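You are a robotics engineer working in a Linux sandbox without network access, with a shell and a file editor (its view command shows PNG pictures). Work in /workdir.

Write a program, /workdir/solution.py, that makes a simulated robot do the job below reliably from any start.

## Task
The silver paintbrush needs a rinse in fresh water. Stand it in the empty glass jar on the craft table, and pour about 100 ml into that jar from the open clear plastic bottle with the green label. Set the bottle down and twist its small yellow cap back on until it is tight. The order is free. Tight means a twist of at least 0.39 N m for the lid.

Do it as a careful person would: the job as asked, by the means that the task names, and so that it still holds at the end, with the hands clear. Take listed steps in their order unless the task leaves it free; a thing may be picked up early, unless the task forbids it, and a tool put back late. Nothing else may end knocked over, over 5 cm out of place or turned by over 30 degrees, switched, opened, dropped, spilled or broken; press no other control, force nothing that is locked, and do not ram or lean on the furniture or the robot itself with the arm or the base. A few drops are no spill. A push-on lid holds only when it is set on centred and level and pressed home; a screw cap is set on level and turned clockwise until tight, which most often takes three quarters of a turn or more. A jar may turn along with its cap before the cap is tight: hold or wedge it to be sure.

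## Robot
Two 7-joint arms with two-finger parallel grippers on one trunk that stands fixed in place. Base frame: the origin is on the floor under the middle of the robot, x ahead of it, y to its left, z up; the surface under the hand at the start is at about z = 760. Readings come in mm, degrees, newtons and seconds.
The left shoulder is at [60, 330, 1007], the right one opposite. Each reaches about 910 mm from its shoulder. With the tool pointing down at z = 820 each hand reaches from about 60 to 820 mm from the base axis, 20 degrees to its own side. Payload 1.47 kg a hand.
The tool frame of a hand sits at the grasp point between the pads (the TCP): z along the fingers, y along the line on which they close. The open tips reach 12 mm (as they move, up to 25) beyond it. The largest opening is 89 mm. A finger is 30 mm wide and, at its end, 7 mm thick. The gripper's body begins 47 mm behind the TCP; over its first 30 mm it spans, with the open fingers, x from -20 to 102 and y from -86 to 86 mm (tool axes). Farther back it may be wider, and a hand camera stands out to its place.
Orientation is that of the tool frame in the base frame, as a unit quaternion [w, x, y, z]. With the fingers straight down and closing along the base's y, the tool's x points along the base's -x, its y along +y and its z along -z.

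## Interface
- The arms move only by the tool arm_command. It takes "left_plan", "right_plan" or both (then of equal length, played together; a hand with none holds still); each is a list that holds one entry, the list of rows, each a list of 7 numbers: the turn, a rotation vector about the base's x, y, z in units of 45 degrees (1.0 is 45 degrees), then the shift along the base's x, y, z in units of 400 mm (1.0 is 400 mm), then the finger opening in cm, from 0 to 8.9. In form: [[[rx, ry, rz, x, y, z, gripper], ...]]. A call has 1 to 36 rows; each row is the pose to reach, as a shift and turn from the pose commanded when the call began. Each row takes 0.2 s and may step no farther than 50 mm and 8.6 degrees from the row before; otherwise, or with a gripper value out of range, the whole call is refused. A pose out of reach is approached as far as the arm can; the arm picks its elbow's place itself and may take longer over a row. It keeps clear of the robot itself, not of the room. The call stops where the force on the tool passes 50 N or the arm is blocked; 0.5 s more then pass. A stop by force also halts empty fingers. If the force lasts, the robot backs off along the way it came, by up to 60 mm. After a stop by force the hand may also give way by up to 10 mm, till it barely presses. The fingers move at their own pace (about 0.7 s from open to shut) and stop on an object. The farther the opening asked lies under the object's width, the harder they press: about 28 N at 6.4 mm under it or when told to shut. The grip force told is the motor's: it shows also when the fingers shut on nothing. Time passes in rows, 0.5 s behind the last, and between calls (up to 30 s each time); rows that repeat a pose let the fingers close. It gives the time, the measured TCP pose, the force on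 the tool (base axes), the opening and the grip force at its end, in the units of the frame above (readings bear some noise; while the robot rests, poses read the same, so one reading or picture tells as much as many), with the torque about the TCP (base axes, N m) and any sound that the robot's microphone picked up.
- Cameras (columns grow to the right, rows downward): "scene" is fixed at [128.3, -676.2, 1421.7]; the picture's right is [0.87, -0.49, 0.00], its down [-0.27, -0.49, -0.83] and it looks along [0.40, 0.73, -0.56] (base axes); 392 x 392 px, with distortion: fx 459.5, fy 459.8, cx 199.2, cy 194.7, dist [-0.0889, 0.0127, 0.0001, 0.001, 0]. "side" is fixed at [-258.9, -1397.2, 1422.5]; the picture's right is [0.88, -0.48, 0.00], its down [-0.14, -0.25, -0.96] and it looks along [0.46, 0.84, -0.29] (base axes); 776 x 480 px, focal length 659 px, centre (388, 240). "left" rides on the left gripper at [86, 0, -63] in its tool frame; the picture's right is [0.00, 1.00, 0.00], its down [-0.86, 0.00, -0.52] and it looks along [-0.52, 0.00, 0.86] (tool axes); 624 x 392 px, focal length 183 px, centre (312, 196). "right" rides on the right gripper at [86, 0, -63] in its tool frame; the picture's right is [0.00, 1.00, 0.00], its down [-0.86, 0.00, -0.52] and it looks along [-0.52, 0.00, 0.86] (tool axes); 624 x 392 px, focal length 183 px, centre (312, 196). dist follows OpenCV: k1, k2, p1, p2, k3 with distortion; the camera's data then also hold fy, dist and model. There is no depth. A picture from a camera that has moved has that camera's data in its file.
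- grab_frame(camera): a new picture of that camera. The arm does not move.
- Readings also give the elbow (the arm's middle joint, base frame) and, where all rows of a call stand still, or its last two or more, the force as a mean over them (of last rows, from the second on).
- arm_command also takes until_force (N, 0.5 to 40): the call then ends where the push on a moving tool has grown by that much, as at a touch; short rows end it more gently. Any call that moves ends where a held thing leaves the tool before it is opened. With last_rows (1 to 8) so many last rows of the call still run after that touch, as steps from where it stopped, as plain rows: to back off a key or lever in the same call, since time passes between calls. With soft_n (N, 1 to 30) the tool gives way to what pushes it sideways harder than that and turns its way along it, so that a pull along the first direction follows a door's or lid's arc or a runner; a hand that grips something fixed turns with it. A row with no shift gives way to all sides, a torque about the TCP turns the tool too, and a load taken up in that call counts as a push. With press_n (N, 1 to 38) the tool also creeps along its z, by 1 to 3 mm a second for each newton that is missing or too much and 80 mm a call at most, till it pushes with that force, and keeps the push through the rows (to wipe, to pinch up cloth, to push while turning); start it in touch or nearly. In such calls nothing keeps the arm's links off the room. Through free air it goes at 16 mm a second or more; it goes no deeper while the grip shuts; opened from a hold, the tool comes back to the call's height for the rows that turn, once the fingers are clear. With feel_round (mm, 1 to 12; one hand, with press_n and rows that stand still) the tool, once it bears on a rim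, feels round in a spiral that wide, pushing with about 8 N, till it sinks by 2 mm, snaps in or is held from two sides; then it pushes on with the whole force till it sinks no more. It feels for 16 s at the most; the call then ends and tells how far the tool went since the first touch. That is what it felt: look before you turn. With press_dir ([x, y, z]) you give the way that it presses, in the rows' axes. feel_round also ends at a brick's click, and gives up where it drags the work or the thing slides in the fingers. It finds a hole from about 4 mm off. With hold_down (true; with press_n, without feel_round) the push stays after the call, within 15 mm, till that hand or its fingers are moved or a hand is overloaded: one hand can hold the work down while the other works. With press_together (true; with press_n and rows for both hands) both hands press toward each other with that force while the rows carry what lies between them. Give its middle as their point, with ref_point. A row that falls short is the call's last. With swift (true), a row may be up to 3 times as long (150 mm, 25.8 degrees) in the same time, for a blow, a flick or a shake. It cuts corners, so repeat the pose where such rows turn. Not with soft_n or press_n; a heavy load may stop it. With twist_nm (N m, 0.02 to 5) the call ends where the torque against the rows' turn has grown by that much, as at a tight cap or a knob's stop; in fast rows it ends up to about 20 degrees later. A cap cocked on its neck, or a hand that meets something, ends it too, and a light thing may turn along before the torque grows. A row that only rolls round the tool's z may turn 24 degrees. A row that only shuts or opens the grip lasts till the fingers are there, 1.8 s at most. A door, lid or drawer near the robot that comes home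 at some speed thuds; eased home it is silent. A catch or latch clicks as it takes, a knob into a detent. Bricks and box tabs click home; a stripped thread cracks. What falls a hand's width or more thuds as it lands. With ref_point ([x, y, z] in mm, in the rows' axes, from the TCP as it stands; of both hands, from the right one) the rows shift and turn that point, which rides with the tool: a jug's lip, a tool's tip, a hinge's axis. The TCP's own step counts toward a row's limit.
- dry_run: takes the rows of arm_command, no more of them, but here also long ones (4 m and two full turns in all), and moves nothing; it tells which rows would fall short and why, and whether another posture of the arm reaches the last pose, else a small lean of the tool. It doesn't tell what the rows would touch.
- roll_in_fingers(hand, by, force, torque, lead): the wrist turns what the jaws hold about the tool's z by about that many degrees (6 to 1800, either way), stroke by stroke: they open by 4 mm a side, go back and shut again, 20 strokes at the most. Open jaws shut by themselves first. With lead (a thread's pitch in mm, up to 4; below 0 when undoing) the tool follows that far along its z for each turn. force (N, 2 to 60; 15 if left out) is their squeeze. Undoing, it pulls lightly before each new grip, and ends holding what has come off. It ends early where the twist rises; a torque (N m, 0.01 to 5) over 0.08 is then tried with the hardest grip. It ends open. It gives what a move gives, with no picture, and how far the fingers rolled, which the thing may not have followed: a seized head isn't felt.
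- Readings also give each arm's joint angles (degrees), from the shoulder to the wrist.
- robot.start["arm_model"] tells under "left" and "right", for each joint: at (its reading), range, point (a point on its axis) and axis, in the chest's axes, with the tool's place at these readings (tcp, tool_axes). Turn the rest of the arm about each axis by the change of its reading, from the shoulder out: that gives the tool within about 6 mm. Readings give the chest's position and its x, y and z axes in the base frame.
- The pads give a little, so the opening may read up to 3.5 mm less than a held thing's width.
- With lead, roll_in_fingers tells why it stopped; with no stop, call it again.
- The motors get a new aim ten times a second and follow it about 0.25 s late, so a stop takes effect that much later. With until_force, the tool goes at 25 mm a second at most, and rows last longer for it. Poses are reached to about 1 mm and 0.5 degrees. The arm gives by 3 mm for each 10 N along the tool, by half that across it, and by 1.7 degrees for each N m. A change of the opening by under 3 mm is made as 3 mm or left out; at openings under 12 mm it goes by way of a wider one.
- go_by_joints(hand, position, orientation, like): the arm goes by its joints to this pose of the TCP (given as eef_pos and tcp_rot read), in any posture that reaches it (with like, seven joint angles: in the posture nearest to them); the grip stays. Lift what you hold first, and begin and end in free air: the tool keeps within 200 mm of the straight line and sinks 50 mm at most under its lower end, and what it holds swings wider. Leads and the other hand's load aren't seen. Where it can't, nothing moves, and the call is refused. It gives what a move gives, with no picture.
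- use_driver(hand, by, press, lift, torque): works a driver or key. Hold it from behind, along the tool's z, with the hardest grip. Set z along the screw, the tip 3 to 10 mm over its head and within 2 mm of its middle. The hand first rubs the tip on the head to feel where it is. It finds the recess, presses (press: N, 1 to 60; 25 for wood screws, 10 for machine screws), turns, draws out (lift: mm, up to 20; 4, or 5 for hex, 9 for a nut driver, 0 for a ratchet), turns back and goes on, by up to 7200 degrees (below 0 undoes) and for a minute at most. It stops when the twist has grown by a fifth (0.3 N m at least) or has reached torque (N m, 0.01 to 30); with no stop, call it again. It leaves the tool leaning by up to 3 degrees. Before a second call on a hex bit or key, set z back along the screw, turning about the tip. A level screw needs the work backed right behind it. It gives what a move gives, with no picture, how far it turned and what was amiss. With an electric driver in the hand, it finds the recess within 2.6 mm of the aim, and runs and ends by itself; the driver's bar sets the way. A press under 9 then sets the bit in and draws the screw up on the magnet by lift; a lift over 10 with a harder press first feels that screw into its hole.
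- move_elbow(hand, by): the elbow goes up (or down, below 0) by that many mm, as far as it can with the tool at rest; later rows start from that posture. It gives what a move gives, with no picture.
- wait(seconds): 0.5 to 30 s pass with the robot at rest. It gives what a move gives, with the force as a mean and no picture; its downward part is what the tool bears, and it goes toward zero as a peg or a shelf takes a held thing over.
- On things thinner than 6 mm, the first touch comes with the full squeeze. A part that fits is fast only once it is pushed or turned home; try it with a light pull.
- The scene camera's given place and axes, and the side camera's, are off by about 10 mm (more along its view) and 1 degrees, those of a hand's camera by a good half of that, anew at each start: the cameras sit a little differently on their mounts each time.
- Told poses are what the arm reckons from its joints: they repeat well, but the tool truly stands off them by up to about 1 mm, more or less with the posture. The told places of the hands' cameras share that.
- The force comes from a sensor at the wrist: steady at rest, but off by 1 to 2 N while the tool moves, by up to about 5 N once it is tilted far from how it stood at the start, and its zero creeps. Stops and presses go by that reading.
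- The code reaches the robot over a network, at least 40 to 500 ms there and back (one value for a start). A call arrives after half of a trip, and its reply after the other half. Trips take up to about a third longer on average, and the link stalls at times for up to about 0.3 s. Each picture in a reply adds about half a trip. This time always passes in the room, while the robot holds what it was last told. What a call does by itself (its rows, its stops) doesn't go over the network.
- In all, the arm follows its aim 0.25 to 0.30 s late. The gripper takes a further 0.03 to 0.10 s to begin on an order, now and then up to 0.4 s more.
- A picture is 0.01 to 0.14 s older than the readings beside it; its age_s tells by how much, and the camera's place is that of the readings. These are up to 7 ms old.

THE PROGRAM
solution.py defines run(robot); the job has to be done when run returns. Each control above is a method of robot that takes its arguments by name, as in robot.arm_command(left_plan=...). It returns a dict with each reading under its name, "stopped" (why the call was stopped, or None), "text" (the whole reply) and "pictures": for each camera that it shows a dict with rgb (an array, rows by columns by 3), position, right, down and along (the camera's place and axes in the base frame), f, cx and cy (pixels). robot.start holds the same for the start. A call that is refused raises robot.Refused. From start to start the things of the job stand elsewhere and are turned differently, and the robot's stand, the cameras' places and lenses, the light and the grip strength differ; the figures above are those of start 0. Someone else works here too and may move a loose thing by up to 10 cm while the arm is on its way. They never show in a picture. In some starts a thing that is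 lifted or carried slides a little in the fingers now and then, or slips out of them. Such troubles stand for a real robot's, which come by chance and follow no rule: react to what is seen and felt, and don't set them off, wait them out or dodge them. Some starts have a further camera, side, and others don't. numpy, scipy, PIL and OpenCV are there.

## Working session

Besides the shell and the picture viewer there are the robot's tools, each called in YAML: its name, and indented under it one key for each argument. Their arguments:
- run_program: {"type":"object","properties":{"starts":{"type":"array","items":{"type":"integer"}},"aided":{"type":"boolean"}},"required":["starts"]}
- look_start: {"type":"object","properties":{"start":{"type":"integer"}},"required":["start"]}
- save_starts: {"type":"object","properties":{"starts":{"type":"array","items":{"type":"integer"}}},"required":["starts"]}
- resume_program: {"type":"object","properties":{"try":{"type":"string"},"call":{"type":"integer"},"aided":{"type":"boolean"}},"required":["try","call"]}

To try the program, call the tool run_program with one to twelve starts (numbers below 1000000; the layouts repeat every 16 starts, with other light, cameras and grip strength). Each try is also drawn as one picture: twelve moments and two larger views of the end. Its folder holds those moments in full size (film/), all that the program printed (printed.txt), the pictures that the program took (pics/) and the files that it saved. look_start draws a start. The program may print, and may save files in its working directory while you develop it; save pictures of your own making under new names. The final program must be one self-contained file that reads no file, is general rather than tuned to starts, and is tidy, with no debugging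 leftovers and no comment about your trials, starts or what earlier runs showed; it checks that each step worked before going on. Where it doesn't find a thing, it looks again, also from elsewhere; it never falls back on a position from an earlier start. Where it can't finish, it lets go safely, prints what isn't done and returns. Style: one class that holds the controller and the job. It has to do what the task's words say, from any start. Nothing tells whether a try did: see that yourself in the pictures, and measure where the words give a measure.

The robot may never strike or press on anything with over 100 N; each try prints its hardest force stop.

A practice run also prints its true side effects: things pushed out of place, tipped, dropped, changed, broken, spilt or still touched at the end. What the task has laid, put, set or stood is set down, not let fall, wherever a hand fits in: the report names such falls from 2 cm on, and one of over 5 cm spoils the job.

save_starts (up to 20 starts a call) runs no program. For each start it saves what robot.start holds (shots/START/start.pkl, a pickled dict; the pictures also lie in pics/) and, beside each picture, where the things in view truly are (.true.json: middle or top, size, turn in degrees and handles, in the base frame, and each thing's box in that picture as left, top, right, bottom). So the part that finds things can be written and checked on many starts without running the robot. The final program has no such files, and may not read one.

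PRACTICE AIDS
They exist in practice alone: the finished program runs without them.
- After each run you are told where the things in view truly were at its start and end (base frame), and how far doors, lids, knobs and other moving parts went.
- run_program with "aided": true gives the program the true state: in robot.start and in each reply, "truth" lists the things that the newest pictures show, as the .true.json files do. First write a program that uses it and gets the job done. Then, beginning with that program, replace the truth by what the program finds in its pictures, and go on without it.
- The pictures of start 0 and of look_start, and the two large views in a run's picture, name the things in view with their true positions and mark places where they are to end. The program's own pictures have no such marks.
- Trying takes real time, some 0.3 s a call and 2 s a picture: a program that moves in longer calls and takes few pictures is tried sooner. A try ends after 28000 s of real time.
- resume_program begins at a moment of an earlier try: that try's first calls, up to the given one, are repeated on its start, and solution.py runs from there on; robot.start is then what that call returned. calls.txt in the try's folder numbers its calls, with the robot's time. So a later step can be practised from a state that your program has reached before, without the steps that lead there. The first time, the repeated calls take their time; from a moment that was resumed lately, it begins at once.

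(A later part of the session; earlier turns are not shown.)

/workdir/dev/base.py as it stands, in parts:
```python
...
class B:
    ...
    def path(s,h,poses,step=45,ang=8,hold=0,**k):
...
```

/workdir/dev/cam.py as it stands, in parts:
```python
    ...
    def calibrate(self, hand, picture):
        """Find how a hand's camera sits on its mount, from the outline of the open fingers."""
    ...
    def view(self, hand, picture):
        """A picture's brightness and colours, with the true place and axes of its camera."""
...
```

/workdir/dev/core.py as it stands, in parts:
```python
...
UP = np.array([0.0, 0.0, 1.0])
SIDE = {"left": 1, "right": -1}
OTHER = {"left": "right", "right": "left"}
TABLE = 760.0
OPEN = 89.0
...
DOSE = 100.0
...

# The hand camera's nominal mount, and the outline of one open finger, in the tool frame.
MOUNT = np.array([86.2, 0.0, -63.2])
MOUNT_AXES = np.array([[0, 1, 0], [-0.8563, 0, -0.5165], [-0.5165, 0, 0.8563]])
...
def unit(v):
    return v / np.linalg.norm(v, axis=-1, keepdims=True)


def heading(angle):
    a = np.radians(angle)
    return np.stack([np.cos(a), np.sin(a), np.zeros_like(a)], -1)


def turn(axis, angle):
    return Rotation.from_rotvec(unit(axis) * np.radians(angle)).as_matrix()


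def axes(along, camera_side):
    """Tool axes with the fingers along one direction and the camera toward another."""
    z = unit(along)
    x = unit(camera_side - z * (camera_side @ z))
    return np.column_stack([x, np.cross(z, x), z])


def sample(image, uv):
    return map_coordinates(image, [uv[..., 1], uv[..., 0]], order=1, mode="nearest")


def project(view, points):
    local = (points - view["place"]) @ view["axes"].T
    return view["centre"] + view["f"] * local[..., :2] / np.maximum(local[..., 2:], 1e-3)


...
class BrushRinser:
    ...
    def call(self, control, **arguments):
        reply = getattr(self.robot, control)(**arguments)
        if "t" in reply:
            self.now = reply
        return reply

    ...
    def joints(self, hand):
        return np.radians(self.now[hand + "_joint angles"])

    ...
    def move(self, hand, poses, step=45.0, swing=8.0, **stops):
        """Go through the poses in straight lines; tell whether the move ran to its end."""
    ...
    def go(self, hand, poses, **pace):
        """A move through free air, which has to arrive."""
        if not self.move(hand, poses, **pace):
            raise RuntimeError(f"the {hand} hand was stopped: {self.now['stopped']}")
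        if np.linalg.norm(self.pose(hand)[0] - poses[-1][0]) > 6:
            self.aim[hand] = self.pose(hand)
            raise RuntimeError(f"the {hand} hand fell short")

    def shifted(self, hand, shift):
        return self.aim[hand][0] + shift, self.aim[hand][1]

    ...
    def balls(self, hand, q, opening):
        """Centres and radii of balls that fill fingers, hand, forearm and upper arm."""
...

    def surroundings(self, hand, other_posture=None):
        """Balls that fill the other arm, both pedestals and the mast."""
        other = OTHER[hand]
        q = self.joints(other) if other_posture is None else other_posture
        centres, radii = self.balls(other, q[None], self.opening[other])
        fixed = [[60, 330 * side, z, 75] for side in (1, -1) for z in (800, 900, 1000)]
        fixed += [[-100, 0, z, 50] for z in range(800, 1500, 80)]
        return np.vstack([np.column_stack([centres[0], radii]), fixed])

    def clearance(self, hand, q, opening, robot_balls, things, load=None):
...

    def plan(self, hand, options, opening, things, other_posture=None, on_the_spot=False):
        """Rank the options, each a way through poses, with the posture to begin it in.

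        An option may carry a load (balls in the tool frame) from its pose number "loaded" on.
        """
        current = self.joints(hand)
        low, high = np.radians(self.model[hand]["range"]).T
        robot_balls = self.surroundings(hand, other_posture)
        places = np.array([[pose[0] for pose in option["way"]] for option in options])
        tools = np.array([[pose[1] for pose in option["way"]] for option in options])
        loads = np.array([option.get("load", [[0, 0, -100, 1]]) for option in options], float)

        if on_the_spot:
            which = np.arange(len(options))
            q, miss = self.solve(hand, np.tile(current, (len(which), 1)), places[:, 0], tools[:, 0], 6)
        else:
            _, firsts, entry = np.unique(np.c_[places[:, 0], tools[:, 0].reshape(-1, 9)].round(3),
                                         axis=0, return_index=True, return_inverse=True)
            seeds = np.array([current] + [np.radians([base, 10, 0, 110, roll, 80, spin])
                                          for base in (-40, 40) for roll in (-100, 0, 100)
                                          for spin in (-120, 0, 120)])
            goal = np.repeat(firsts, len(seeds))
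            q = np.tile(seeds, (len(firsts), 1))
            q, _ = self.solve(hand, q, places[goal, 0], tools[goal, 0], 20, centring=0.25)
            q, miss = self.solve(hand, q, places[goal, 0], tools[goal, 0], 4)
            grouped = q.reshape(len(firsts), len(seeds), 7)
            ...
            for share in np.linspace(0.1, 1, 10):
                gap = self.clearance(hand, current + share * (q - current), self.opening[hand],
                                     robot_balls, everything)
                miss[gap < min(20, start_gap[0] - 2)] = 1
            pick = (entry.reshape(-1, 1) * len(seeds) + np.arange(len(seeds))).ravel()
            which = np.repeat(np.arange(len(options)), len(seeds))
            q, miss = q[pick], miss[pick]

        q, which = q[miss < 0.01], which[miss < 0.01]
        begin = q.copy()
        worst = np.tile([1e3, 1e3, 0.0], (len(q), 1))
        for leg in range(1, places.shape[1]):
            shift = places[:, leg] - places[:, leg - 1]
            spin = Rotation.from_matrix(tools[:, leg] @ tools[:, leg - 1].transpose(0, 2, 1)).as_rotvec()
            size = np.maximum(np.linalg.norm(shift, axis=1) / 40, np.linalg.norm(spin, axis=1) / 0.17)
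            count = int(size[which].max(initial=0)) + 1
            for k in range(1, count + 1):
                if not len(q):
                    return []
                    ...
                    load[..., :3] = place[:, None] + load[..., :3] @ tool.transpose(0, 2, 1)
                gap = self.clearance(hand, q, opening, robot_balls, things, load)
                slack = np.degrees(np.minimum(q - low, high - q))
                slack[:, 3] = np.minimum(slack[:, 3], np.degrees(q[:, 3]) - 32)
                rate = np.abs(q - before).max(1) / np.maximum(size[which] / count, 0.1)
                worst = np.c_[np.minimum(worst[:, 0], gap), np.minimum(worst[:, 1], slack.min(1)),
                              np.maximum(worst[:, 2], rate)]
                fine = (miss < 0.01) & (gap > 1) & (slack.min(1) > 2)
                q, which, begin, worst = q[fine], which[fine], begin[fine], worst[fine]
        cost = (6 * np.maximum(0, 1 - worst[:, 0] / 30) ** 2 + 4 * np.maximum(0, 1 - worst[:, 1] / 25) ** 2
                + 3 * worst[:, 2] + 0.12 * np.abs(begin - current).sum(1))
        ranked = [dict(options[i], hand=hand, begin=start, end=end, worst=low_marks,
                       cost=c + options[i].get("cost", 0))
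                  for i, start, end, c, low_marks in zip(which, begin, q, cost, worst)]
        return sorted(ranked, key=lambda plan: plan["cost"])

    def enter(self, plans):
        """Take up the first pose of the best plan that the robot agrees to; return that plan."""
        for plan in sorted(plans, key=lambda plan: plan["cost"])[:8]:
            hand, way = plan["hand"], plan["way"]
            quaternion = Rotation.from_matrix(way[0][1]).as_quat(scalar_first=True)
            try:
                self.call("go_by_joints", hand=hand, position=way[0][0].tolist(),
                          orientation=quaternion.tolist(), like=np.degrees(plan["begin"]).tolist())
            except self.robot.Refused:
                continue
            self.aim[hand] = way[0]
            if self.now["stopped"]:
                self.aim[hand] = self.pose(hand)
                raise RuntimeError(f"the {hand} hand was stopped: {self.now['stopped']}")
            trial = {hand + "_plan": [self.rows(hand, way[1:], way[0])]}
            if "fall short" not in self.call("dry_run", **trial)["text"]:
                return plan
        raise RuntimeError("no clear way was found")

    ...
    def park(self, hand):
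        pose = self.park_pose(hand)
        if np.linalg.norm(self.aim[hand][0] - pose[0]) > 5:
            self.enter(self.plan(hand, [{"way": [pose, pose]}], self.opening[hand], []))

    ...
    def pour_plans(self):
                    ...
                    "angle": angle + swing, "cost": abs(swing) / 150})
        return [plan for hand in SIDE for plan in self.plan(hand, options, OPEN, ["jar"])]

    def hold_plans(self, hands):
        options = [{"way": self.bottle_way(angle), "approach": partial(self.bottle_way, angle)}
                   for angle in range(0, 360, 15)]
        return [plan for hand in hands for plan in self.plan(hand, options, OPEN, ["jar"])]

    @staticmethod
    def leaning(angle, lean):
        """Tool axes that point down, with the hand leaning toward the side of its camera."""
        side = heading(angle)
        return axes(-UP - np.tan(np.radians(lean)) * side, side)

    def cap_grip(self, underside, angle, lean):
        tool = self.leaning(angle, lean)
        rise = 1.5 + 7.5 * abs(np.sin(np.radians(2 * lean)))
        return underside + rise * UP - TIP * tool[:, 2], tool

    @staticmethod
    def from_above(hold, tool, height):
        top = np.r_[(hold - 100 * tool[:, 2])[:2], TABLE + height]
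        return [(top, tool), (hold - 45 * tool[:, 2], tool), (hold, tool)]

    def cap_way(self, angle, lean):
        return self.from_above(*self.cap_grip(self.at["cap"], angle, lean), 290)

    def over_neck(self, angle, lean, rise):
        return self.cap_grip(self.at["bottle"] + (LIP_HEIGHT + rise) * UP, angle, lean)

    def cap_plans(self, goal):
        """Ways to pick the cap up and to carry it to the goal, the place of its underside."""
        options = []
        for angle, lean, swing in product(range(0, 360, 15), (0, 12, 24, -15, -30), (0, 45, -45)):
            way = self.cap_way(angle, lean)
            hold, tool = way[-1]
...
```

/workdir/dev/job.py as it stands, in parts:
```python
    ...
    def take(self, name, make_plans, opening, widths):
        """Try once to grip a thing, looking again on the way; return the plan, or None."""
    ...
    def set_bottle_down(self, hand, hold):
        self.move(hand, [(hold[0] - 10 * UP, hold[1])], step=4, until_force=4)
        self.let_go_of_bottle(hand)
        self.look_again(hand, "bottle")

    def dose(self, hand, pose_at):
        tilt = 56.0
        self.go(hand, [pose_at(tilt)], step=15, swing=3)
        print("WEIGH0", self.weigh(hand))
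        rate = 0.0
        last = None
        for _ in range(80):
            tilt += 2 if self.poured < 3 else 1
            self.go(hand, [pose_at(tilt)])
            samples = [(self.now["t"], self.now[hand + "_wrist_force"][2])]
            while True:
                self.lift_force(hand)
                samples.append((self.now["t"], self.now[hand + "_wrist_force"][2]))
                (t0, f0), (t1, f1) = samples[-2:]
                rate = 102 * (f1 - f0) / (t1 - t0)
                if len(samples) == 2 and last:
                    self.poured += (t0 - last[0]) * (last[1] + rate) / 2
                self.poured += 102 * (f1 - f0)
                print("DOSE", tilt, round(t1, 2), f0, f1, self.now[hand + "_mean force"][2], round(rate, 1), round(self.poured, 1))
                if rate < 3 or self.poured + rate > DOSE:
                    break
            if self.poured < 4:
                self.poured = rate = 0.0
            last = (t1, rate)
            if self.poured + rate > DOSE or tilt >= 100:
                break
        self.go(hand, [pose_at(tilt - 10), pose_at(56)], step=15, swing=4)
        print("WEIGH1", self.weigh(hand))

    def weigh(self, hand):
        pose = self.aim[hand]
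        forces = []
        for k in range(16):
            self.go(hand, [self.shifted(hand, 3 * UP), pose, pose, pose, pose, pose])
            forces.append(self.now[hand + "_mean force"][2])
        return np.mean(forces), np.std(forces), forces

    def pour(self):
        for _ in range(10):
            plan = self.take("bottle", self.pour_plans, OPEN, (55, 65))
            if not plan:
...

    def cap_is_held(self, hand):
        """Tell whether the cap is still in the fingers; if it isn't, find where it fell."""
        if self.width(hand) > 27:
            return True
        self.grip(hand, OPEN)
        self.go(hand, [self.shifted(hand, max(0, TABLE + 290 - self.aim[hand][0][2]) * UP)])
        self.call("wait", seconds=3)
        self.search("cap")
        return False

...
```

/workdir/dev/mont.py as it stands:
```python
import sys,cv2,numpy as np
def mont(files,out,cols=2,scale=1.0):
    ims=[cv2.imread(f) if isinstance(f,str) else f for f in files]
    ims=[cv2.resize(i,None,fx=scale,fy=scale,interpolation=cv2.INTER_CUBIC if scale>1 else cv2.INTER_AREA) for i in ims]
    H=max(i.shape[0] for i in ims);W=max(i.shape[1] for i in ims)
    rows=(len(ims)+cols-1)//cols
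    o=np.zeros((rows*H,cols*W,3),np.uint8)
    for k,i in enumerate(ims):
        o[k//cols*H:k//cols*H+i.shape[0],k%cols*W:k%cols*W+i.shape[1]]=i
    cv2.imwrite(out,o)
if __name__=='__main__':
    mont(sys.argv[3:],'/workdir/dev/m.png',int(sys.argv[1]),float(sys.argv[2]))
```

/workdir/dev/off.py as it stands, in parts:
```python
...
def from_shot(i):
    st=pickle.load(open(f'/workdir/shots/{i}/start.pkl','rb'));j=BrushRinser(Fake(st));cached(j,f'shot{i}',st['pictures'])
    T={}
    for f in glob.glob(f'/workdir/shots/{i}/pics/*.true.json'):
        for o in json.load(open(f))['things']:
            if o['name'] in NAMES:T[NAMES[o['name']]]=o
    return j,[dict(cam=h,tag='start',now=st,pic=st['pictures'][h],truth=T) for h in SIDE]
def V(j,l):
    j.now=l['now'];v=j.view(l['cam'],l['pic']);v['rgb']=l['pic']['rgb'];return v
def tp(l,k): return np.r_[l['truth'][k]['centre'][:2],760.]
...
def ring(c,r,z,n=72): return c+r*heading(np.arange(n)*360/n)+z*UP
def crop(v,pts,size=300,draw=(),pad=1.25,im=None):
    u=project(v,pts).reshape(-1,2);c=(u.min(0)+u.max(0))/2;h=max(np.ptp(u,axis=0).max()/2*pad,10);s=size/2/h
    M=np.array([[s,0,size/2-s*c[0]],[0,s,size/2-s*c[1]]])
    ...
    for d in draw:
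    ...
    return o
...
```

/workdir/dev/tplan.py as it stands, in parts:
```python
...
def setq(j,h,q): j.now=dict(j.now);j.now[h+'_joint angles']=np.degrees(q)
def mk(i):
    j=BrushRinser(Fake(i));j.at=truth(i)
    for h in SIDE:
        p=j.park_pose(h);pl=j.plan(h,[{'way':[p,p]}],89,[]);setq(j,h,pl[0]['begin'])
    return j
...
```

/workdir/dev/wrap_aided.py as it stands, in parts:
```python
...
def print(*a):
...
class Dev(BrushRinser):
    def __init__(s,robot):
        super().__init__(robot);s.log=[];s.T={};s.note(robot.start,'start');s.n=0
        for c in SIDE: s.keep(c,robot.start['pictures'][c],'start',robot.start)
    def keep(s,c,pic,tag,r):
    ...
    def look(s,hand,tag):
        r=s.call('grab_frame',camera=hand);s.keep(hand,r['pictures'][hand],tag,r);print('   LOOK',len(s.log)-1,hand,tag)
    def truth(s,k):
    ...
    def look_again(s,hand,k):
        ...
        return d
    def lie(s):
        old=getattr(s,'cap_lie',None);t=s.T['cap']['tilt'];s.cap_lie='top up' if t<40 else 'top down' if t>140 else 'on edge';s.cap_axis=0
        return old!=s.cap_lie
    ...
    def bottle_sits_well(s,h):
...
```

View /workdir/dev/m.png

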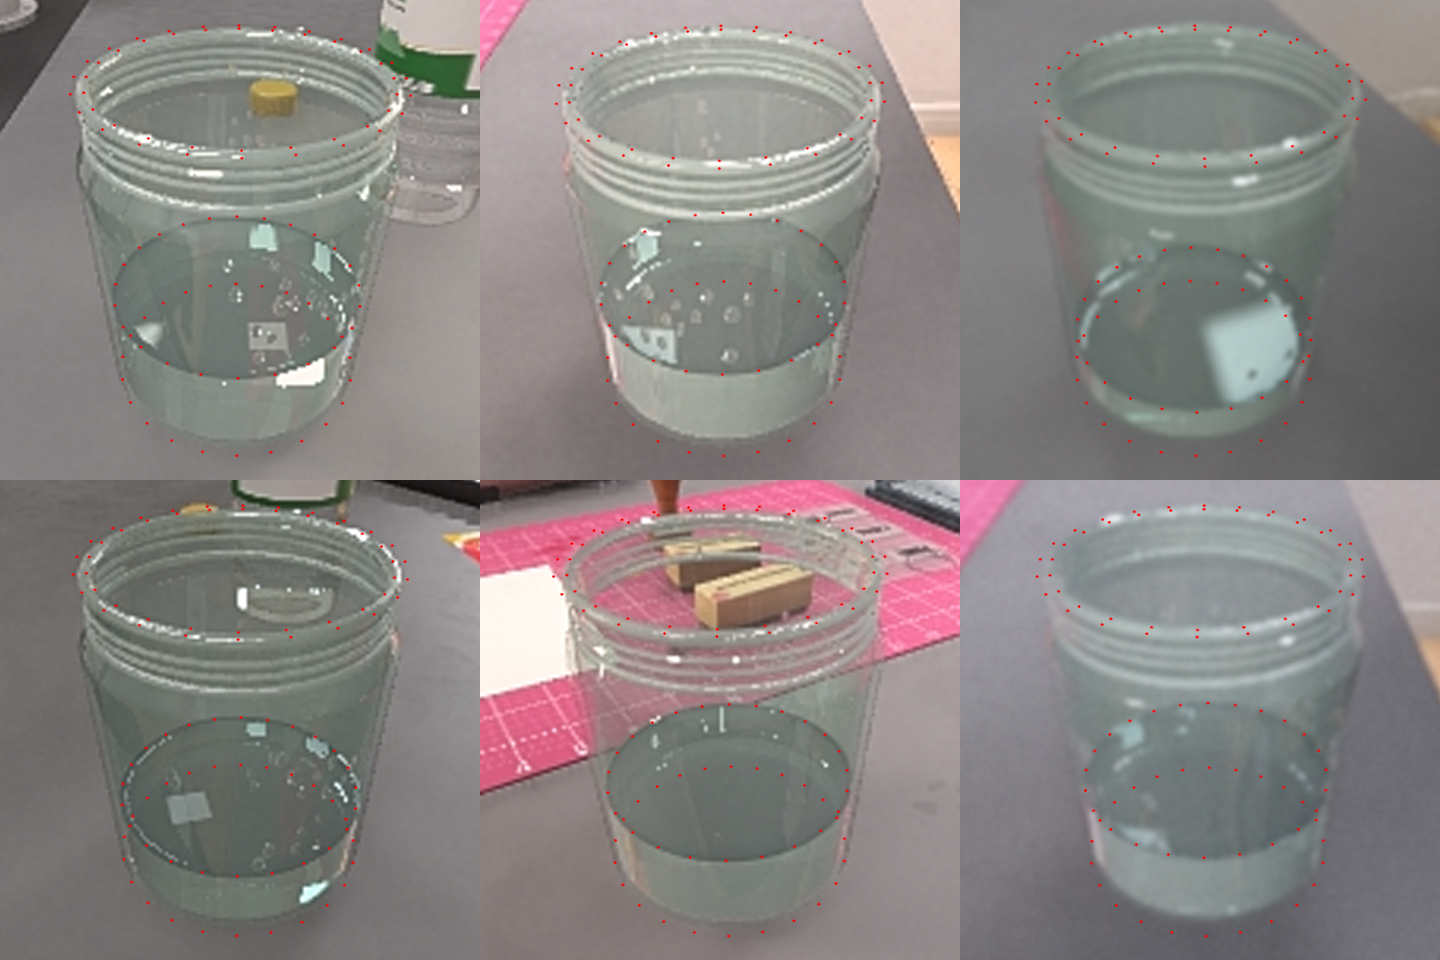

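```bash
cd /workdir/dev; cat > cr.py <<'E'
import pickle,numpy as np
np.set_printoptions(precision=2,suppress=True,linewidth=220)
for s in (0,1,5,7,12,17):
    h,rd=pickle.load(open(f'../runs/011_start{s}/rd.pkl','rb'));o='left' if h=='right' else 'right'
    R=[r for r in rd if r[1]]
    t=np.array([r[2]['t'] for r in R]);f=np.array([r[2][o+'_wrist_force'] for r in R])
    print(s,h,t[0],t[-1]);
    for k in range(3):print('   ',np.array([x.mean() for x in np.array_split(f[:,k],16)]))
    for ph in ('weigh0','weigh1'):
        W=[r[2] for r in R if r[1][0]==ph];print('  ',ph,np.mean([w[h+'_mean force'] for w in W],0),np.mean([w[h+'_moment'] for w in W],0).round(3).tolist(),np.array([w[h+'_mean force'][2] for w in W]))
E
python cr.py
```

```text
0 right 29.5 458.3
    [-0.82 -0.66 -0.42 -0.44 -0.33 -0.3  -0.38 -0.27 -0.05  0.   -0.07  0.03 -0.11 -0.05 -0.15 -0.46]
    [ 0.19  0.13  0.19  0.34  0.3   0.34  0.27  0.22  0.13  0.05  0.09 -0.43 -0.4  -0.43 -0.49 -0.31]
    [-0.21 -0.17 -0.27 -0.1  -0.05  0.01 -0.09 -0.2  -0.28 -0.29 -0.2  -0.14 -0.04 -0.22 -0.33 -0.37]
   weigh0 [ 0.25  0.12 -3.05] [0.027, 0.054, 0.024] [-3.17 -3.27 -2.73 -3.25 -3.23 -2.72 -2.97 -2.94 -3.27 -3.02 -3.25 -3.28 -2.92 -3.01 -3.08 -2.73]
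   weigh1 [ 0.27 -0.29 -1.37] [0.053, 0.051, 0.008] [-1.61 -1.18 -1.18 -1.29 -1.26 -1.56 -1.32 -1.22 -1.56 -1.42 -1.5  -1.5  -1.29 -1.34 -1.49 -1.27]
1 right 34.2 323.9
    [-0.03  0.03  0.02  0.01 -0.07 -0.08 -0.07 -0.11 -0.07 -0.04 -0.09  0.02  0.07  0.07  0.04  0.07]
    [-0.12 -0.02 -0.12 -0.05 -0.06  0.   -0.05 -0.12 -0.18 -0.17 -0.07 -0.06 -0.08 -0.04 -0.06 -0.06]
    [-0.14 -0.03 -0.13 -0.15 -0.08 -0.09 -0.08 -0.12 -0.14 -0.11 -0.11 -0.18 -0.18 -0.18 -0.29 -0.22]
   weigh0 [-0.1   0.19 -4.14] [0.013, 0.011, 0.016] [-4.03 -4.27 -4.08 -4.06 -4.02 -4.22 -4.21 -4.18 -4.17 -4.19 -4.2  -4.21 -4.29 -4.08 -3.98 -4.11]
   weigh1 [-0.1   0.21 -2.79] [0.03, 0.021, 0.019] [-2.8  -2.73 -2.61 -2.6  -2.71 -2.65 -2.79 -2.75 -2.77 -2.79 -2.98 -2.93 -2.83 -2.79 -2.98 -2.88]
5 right 37.9 346.6
    [-0.25 -0.26 -0.21 -0.16 -0.16 -0.2  -0.19 -0.21 -0.22 -0.22 -0.25 -0.28 -0.21 -0.21 -0.15 -0.08]
    [ 0.06  0.15  0.13  0.13  0.06 -0.06 -0.07 -0.12 -0.05 -0.05 -0.02  0.   -0.05 -0.08 -0.05 -0.08]
    [-0.06  0.01  0.02 -0.07 -0.12 -0.15 -0.15 -0.13 -0.13 -0.11 -0.16 -0.16 -0.13 -0.15 -0.08  0.01]
   weigh0 [-0.68  0.29 -3.93] [0.004, -0.089, -0.071] [-4.05 -4.04 -3.86 -3.95 -4.02 -3.82 -3.83 -3.95 -3.85 -3.85 -4.04 -3.76 -3.92 -3.82 -4.08 -4.02]
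   weigh1 [-0.66  0.63 -3.17] [-0.034, -0.088, -0.083] [-3.07 -3.17 -3.17 -3.35 -3.22 -3.22 -3.15 -3.23 -3.18 -3.19 -3.46 -3.29 -3.16 -2.95 -2.9  -3.06]
7 right 34.7 411.9
    [0.29 0.32 0.35 0.33 0.38 0.35 0.32 0.3  0.39 0.4  0.42 0.44 0.42 0.44 0.42 0.41]
    [-0.16 -0.04  0.02  0.08  0.15  0.06  0.06  0.01 -0.01  0.04  0.05  0.06  0.12  0.11  0.12  0.04]
    [-0.09 -0.08  0.05  0.14  0.09 -0.04 -0.1   0.02  0.11  0.11  0.05  0.11  0.09  0.08  0.05 -0.24]
   weigh0 [-1.13 -1.7  -4.47] [0.337, -0.134, -0.108] [-4.33 -4.27 -4.35 -4.45 -4.61 -4.58 -4.59 -4.62 -4.51 -4.57 -4.34 -4.44 -4.31 -4.36 -4.69 -4.49]
   weigh1 [-0.96 -1.89 -3.23] [0.342, -0.116, -0.088] [-3.1  -3.39 -3.1  -3.2  -3.06 -3.1  -3.09 -3.27 -3.39 -3.41 -3.28 -3.16 -3.25 -3.23 -3.12 -3.51]
12 right 103.1 532.1
    [0.3  0.39 0.45 0.42 0.33 0.27 0.17 0.05 0.07 0.03 0.04 0.09 0.08 0.1  0.11 0.13]
    [0.97 0.98 1.02 0.97 0.91 0.94 0.9  0.97 0.99 1.08 1.09 1.11 1.03 0.99 0.99 0.93]
    [-0.22 -0.18 -0.22 -0.23 -0.12 -0.18 -0.24 -0.12 -0.19 -0.16 -0.27 -0.26 -0.21 -0.18 -0.17 -0.21]
   weigh0 [-0.84 -1.2  -3.16] [0.231, -0.128, -0.08] [-3.27 -3.2  -3.28 -3.12 -3.2  -3.45 -3.35 -3.22 -3.12 -2.94 -3.33 -2.96 -2.95 -3.1  -2.94 -3.07]
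   weigh1 [-1.2  -1.45 -1.87] [0.246, -0.164, -0.097] [-1.63 -1.91 -1.85 -2.13 -1.74 -1.95 -1.86 -1.56 -1.75 -1.87 -1.82 -2.02 -2.11 -1.89 -2.02 -1.86]
17 right 37.8 473.0
    [ 0.13  0.21  0.29  0.34  0.23  0.14  0.06  0.12  0.03 -0.01  0.04  0.16  0.08  0.12  0.22  0.27]
    [-0.23 -0.31 -0.3  -0.24 -0.26 -0.29 -0.22 -0.25 -0.21 -0.13 -0.11 -0.11 -0.13 -0.19 -0.27 -0.39]
    [ 0.15  0.13  0.08  0.06 -0.09 -0.18 -0.14 -0.03  0.05  0.06  0.06 -0.01 -0.08 -0.13 -0.08 -0.06]
   weigh0 [-0.01  0.2  -4.07] [0.019, -0.004, 0.002] [-4.13 -4.11 -4.06 -4.11 -4.05 -4.04 -4.04 -4.14 -4.14 -4.08 -4.17 -4.05 -4.05 -4.01 -4.03 -3.95]
   weigh1 [-0.19  1.2  -2.52] [-0.1, -0.026, 0.011] [-2.51 -2.5  -2.51 -2.57 -2.57 -2.53 -2.58 -2.5  -2.58 -2.47 -2.54 -2.43 -2.51 -2.57 -2.46 -2.48]
```

```bash
cd /workdir/dev
cat > v1.py <<'E'
from off import *
import sys
ims=[]
for i in list(range(0,36,1)):
    j,L=from_shot(i)
    for l in L:
        v=V(j,l);c=tp(l,'bottle');P=np.r_[ring(c,33,0),ring(c,16,213)]
        u=project(v,c+100*UP)
        if 0<u[0]<624 and 0<u[1]<392: ims.append(crop(v,P,160,[],1.2))
print(len(ims));mont(ims[:60],'m.png',10,1)
E
python v1.py
```

```text
72
```

View /workdir/dev/m.png

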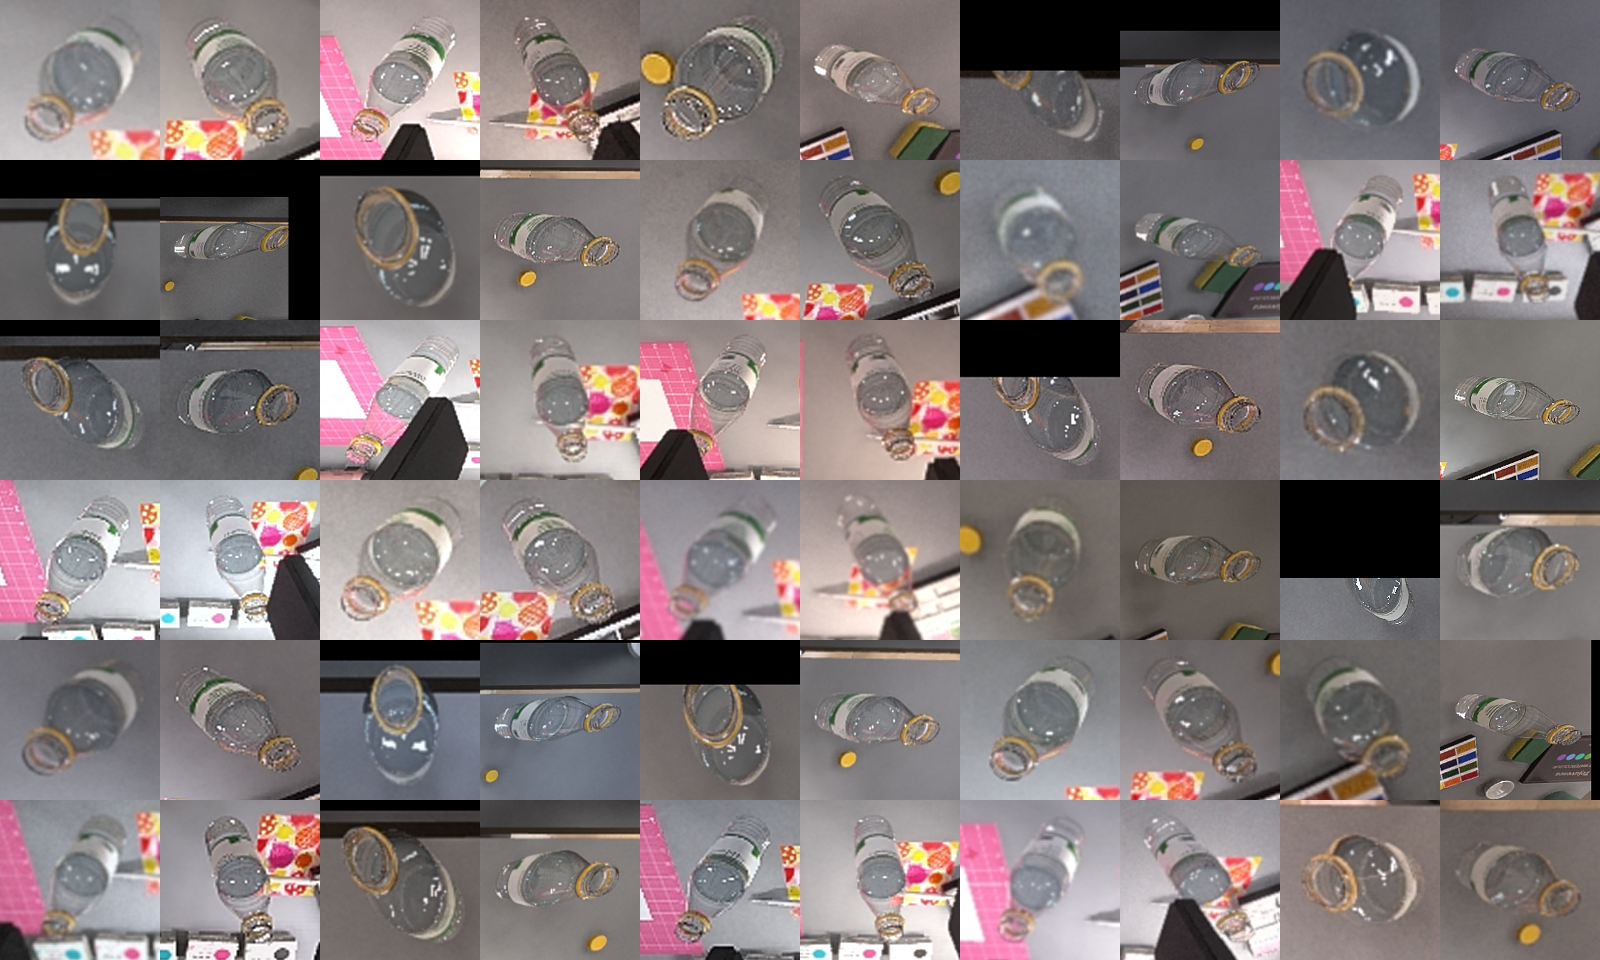

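```bash
cd /workdir/dev; python - <<'E'
s=open('core.py').read()
s=s.replace('''    def surroundings(self, hand, other_posture=None):
        """Balls that fill the other arm, both pedestals and the mast."""
        other = OTHER[hand]
        q = self.joints(other) if other_posture is None else other_posture
        centres, radii = self.balls(other, q[None], self.opening[other])
        fixed = [[60, 330 * side, z, 75] for side in (1, -1) for z in (800, 900, 1000)]
        fixed += [[-100, 0, z, 50] for z in range(800, 1500, 80)]
        return np.vstack([np.column_stack([centres[0], radii]), fixed])
''','''    def arm_balls(self, hand, posture):
        centres, radii = self.balls(hand, posture[None], self.opening[hand])
        return np.column_stack([centres[0], radii])
''')
s=s.replace('''def plan(self, hand, options, opening, things, other_posture=None, on_the_spot=False):''','''def plan(self, hand, options, opening, things, keep_off=()):''')
s=s.replace('''robot_balls = self.surroundings(hand, other_posture)''','''robot_balls = np.vstack([TRUNK, self.arm_balls(OTHER[hand], self.joints(OTHER[hand])), *keep_off])''')
a=s.index('        if on_the_spot:');b=s.index('        else:\n            _, firsts');c=s.index('        q, which = q[miss < 0.01], which')
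body=s[b+len('        else:\n'):c]
body=''.join(l[4:] if l.strip() else l for l in body.splitlines(True))
s=s[:a]+body+s[c:]
s=s.replace('''
# The hand camera's nominal''','''
# Balls that fill the arms' pedestals and the mast, in the base frame.
TRUNK = np.array([[60, 330 * side, z, 75] for side in (1, -1) for z in (800, 900, 1000)]
                 + [[-100, 0, z, 50] for z in range(800, 1500, 80)], float)

# The hand camera's nominal''')
s=s.replace('''    def hold_plans(self, hands):''','''    @staticmethod
    def view_way(target, azimuth, elevation, distance, roll):
        """Down to a pose that aims the hand's camera at the target."""
        along = -unit(heading(azimuth) + np.tan(np.radians(elevation)) * UP)
        tool = turn(along, roll) @ axes(along, UP) @ axes(MOUNT_AXES[2], -MOUNT_AXES[1]).T
        place = target - distance * along - tool @ MOUNT
        return [(np.r_[place[:2], max(place[2], TABLE + 290)], tool), (place, tool)]

    def watch_plans(self, pour):
        """Ways for the free hand to a view of the jar from the side, clear of the pouring arm."""
        jar, ahead = self.at["jar"], heading(pour["angle"])
        keep_off = [self.arm_balls(pour["hand"], posture) for posture in pour["postures"][-5:]]
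        keep_off += [[*jar - 115 * ahead + 130 * UP, 75], [*jar - 45 * ahead + 150 * UP, 50]]
        options = [{"way": self.view_way(jar + 35 * UP, pour["angle"] + aside, elevation, distance, roll),
                    "cost": distance / 50 + elevation / 10}
                   for aside, elevation, distance, roll
                   in product(range(-100, 101, 25), (28, 42), (190, 260, 350), (0, 75, -75, 180))]
        return self.plan(OTHER[pour["hand"]], options, OPEN, ["jar"], keep_off)

    def hold_plans(self, hands):''')
s=s.replace("        begin = q.copy()\n","        postures = q[:, None]\n")
s=s.replace("q, which, begin, worst = q[fine], which[fine], begin[fine], worst[fine]\n","q, which, postures, worst = q[fine], which[fine], postures[fine], worst[fine]\n            postures = np.concatenate([postures, q[:, None]], 1)\n")
s=s.replace("np.abs(begin - current).sum(1))","np.abs(postures[:, 0] - current).sum(1))")
s=s.replace('''hand=hand, begin=start, end=end, worst=low_marks,''','''hand=hand, postures=on_the_way, worst=low_marks,''')
s=s.replace("for i, start, end, c, low_marks in zip(which, begin, q, cost, worst)]","for i, on_the_way, c, low_marks in zip(which, postures, cost, worst)]")
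s=s.replace('np.degrees(plan["begin"])','np.degrees(plan["postures"][0])')
open('core.py','w').write(s)
t=open('tplan.py').read().replace("pl[0]['begin']","pl[0]['postures'][0]")
open('tplan.py','w').write(t)
E
cat > tw.py <<'E'
from tplan import *
for i in range(16):
    j=mk(i);P=sorted(j.pour_plans(),key=lambda p:p['cost']);p=P[0];setq(j,p['hand'],p['postures'][4])
    t=time.time();W=j.watch_plans(p)
    d=''
    if W:
        w=W[0];pl,R=w['way'][1];c=pl+R@MOUNT-j.at['jar'];d=f"cam {c} dist {np.linalg.norm(c-35*UP):.0f} cost {w['cost']:.1f} worst {w['worst']}"
    print(i,j.at['jar'][:2],j.at['bottle'][:2],p['hand'],p['angle'],round(p['cost'],1),len(W),d,round(time.time()-t,1))
E
python tw.py
```

```text
0 [ 324. -156.] [421. -47.] right 120 2.7 324 cam [-15. 167. 124.] dist 190 cost 8.3 worst [18. 25.  0.] 2.7
1 [ 341. -227.] [497. -54.] right 105 2.7 355 cam [-43. 162. 124.] dist 190 cost 8.4 worst [18. 24.  0.] 2.8
2 [322. -28.] [332. 218.] right 120 3.0 259 cam [ 57. 158. 124.] dist 190 cost 8.6 worst [17. 37.  0.] 2.7
3 [ 400. -385.] [ 221. -104.] right 90 3.1 215 cam [-129.  108.  124.] dist 190 cost 8.6 worst [17. 34.  0.] 2.7
4 [ 306. -317.] [379. -12.] right 120 2.6 282 cam [-137.   96.  124.] dist 190 cost 8.6 worst [17. 50.  0.] 2.6
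5 [ 357. -420.] [231.  78.] right 75 3.3 205 cam [-96. 137. 124.] dist 190 cost 8.8 worst [17. 21.  0.] 2.5
6 [ 264. -340.] [263.  13.] right 150 2.6 205 cam [-96. 137. 124.] dist 190 cost 8.6 worst [17. 25.  0.] 2.7
7 [ 350. -198.] [424. -17.] right 135 2.7 355 cam [ 15. 167. 124.] dist 190 cost 8.3 worst [18. 21.  0.] 2.8
8 [ 359. -322.] [396. 290.] right 105 3.2 253 cam [-108.  129.  124.] dist 190 cost 8.7 worst [17. 32.  0.] 2.6
9 [257. -64.] [555. -40.] left 240 2.9 243 cam [158. -57. 124.] dist 190 cost 8.6 worst [18. 49.  0.] 2.4
10 [ 367. -314.] [241. -31.] right 135 2.7 271 cam [-119.  119.  124.] dist 190 cost 8.6 worst [17. 24.  0.] 2.5
11 [321.  46.] [550. -83.] right 105 2.7 283 cam [ 29. 165. 124.] dist 190 cost 8.4 worst [18. 18.  0.] 2.7
12 [ 430. -322.] [521. -70.] right 105 3.1 267 cam [-108.  129.  124.] dist 190 cost 8.7 worst [17. 27.  0.] 2.5
13 [ 334. -322.] [298. -31.] right 135 2.6 271 cam [-119.  119.  124.] dist 190 cost 8.5 worst [17. 31.  0.] 2.5
14 [ 320. -340.] [328.   3.] right 120 2.6 278 cam [-137.   96.  124.] dist 190 cost 8.6 worst [17. 46.  0.] 2.4
15 [327.  72.] [540. -38.] left 255 2.7 355 cam [  29. -165.  124.] dist 190 cost 8.3 worst [18. 21.  0.] 2.5
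```

```bash
cd /workdir/dev; python - <<'E'
s=open('job.py').read()
a=s.index('    def dose(self');b=s.index('    def cap_is_held')
s=s[:a]+'''    def dose(self, hand, pose_at):
        """Tip the bottle step by step while the other hand's camera watches the level."""
        tilt, readings = 56.0, []
        self.go(hand, [pose_at(tilt)], step=15, swing=3)
        while tilt < 100:
            self.poured = self.water_in_jar(self.look(OTHER[hand], f"level {tilt}"))
            readings.append((self.now["t"], self.poured))
            since, before = readings[-3:][0]
            rate = max(self.poured - before, 0) / max(self.now["t"] - since, 1)
            print("DOSE", tilt, self.now["t"], round(self.poured), round(rate, 1), self.now[hand + "_wrist_force"][2])
            if self.poured + 1.2 * rate > DOSE:
                break
            if self.poured < 10:
                tilt += 3 if tilt < 72 else 1.5
                self.go(hand, [pose_at(tilt)] * 7)
            else:
                tilt += 0.7 if rate < 4 else 0
                self.go(hand, [pose_at(tilt)] * 2)
        self.go(hand, [pose_at(tilt - 10), pose_at(56)], step=15, swing=5)
        for _ in range(2):
            print("AFTER", self.water_in_jar(self.look(OTHER[hand], "level after")))
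            self.call("wait", seconds=1.5)

    def pour(self):
        for _ in range(10):
            plan = self.take("bottle", self.pour_plans, OPEN, (55, 65))
            if not plan:
                continue
            hand, hold = plan["hand"], self.aim[plan["hand"]]
            watcher, pose_at = OTHER[hand], partial(self.pour_pose, plan["angle"])
            raised = self.shifted(hand, 140 * UP)
            self.move(hand, [raised], step=20)
            if self.bottle_sits_well(hand) and self.look_again(watcher, "jar") < 15:
                self.go(hand, [pose_at(0)], step=25, swing=5)
                above, post = self.enter(self.watch_plans(plan))["way"]
                self.go(watcher, [post], step=30)
                if self.bottle_sits_well(hand) and self.look_again(watcher, "jar") < 15:
                    way = [pose_at(tilt) for tilt in (0, 12, 25, 37, 45)]
                    self.go(hand, way, step=25, swing=5)
                    if self.bottle_sits_well(hand):
                        self.dose(hand, pose_at)
                    self.go(hand, way[::-1], step=25, swing=5)
                self.go(watcher, [above])
                self.park(watcher)
                self.go(hand, [raised], step=25, swing=5)
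            self.set_bottle_down(hand, hold)
            if self.poured:
                return
        raise RuntimeError("the bottle could not be brought to the jar")

'''+s[b:]
open('job.py','w').write(s)
s=open('wrap_aided.py').read()
s=s.replace("print('   LOOK',len(s.log)-1,hand,tag)","print('   LOOK',len(s.log)-1,hand,tag);return s.view(hand,r['pictures'][hand])")
s=s.replace("        for c in SIDE: s.keep(","        for c in SIDE: s.calibrate(c,robot.start['pictures'][c]);s.keep(")
s=s.replace("    def lie(s):",'''    def water_in_jar(s,v):
        z=np.arange(7,55,0.25)[:,None,None]*UP;c=s.at['jar'];d=v['place']-c;a=np.degrees(np.arctan2(d[1],d[0]))
        g=gaussian_filter(v['light'],0.8);near=c+39.5*heading(a+np.arange(-55,56,3.))+z;far=near-2*(near-c)*[1,1,0]
        f=lambda P:sample(g,project(v,P))
        sc=np.clip(f(near-1.5*UP)-f(near+1.2*UP),-.1,.1).mean(1)+0.5*np.clip(f(far+2*UP)-f(far-0.3*UP),-.1,.1).mean(1)
        print('   level',z[sc.argmax(),0,2],sc.max())
        return 5.03*(z[sc.argmax(),0,2]-5) if sc.max()>0.04 else 0.
    def lie(s):''')
open('wrap_aided.py','w').write(s)
E
cat core.py cam.py job.py wrap_aided.py > ../solution.py; python -c "import sys;sys.path.insert(0,'..');import solution"; rm -f out.txt
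```

```text
(no output)
```

run_program:
  starts: [0,5,9,12]
  aided: true

```text
start 0: the program ran to its end; ended at 279 s after 187 calls; force stops 0; side effects: none; picture: runs/012_start0/film.png
truly, at the start (base frame, mm): round paintbrush middle [626.0, -52.0, 777.0], turned 90.0 degrees; rinse jar top [324.0, -156.0, 765.0], turned -31.0 degrees; water bottle middle [421.0, -47.0, 866.0], turned -77.0 degrees; rinsing jar middle [324.0, -156.0, 810.0], turned -31.0 degrees; lid middle [350.0, 70.0, 766.0], turned -90.0 degrees
truly, at the end (base frame, mm): round paintbrush middle [342.0, -171.0, 852.0], turned 140.0 degrees; rinse jar top [324.0, -156.0, 765.0], turned -30.0 degrees; water bottle middle [413.0, -36.0, 866.0], turned -75.0 degrees; rinsing jar middle [324.0, -156.0, 810.0], turned -30.0 degrees; sponge middle [515.0, 420.0, 776.0]; lid middle [413.0, -36.0, 970.0], turned 8.0 degrees; happy birthday stamp middle [525.0, -520.0, 774.0], turned -86.0 degrees

start 5: the program ran to its end; ended at 275 s after 167 calls; force stops 0; side effects: none; picture: runs/012_start5/film.png
truly, at the start (base frame, mm): round paintbrush middle [626.0, -52.0, 777.0], turned 90.0 degrees; rinse jar top [357.0, -420.0, 765.0], turned -53.0 degrees; water bottle middle [231.0, 78.0, 866.0], turned -74.0 degrees; rinsing jar middle [357.0, -420.0, 810.0], turned -53.0 degrees; lid middle [350.0, 70.0, 766.0], turned -90.0 degrees; rust paint pan middle [544.0, 180.0, 774.0], turned -60.0 degrees; sepia paint pan middle [571.0, 133.0, 774.0], turned -60.0 degrees; ochre paint pan middle [517.0, 228.0, 773.0], turned -60.0 degrees; black paint pan middle [598.0, 85.0, 774.0], turned -60.0 degrees
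truly, at the end (base frame, mm): round paintbrush middle [351.0, -443.0, 852.0], turned 79.0 degrees; rinse jar top [357.0, -420.0, 765.0], turned -53.0 degrees; water bottle middle [231.0, 77.0, 866.0], turned -74.0 degrees; rinsing jar middle [357.0, -420.0, 810.0], turned -53.0 degrees; lid middle [231.0, 77.0, 970.0], turned 0.0 degrees; sponge middle [515.0, 420.0, 776.0]; happy birthday stamp middle [525.0, -520.0, 774.0], turned -86.0 degrees

start 9: the program ran to its end; ended at 393 s after 195 calls; force stops 0; side effects: none; picture: runs/012_start9/film.png
truly, at the start (base frame, mm): round paintbrush middle [626.0, 49.0, 777.0], turned 90.0 degrees; rinse jar top [257.0, -64.0, 765.0], turned -158.0 degrees; water bottle middle [555.0, -40.0, 866.0], turned 97.0 degrees; rinsing jar middle [257.0, -64.0, 810.0], turned -158.0 degrees; lid middle [350.0, 170.0, 766.0], turned -90.0 degrees; sepia paint pan middle [571.0, 233.0, 774.0], turned -60.0 degrees; black paint pan middle [598.0, 185.0, 774.0], turned -60.0 degrees; rust paint pan middle [544.0, 280.0, 774.0], turned -60.0 degrees; balloon card middle [596.0, 62.0, 760.0], turned -90.0 degrees; white paint pan middle [626.0, 137.0, 774.0], turned -60.0 degrees; ochre paint pan middle [517.0, 328.0, 773.0], turned -60.0 degrees
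truly, at the end (base frame, mm): round paintbrush middle [238.0, -147.0, 852.0], turned 40.0 degrees; rinse jar top [256.0, -132.0, 765.0], turned -157.0 degrees; water bottle middle [554.0, -27.0, 866.0], turned 104.0 degrees; rinsing jar middle [256.0, -132.0, 810.0], turned -157.0 degrees; happy birthday stamp middle [525.0, -420.0, 774.0], turned -86.0 degrees; sponge middle [515.0, 520.0, 776.0]; ochre paint pan middle [517.0, 328.0, 773.0], turned -60.0 degrees

start 12: the program ran to its end; ended at 292 s after 181 calls; force stops 0; side effects: none; picture: runs/012_start12/film.png
truly, at the start (base frame, mm): round paintbrush middle [676.0, 48.0, 777.0], turned 90.0 degrees; rinse jar top [430.0, -322.0, 765.0], turned 2.0 degrees; water bottle middle [521.0, -70.0, 866.0], turned 153.0 degrees; rinsing jar middle [430.0, -322.0, 810.0], turned 2.0 degrees; lid middle [400.0, 170.0, 766.0], turned -90.0 degrees; balloon card middle [646.0, 62.0, 760.0], turned -90.0 degrees; sepia paint pan middle [621.0, 233.0, 774.0], turned -60.0 degrees; black paint pan middle [648.0, 185.0, 774.0], turned -60.0 degrees; rust paint pan middle [594.0, 280.0, 774.0], turned -60.0 degrees; white paint pan middle [676.0, 137.0, 774.0], turned -60.0 degrees
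truly, at the end (base frame, mm): round paintbrush middle [435.0, -345.0, 852.0], turned 100.0 degrees; rinse jar top [430.0, -323.0, 765.0], turned 3.0 degrees; water bottle middle [515.0, -50.0, 866.0], turned 149.0 degrees; rinsing jar middle [430.0, -323.0, 810.0], turned 3.0 degrees
truly, parts that move: stamp press lid turns from 0 (shut) to 178 (open) degrees: -0.2 at the start, -0.2 to -0.2 on the way, -0.2 at the end
```

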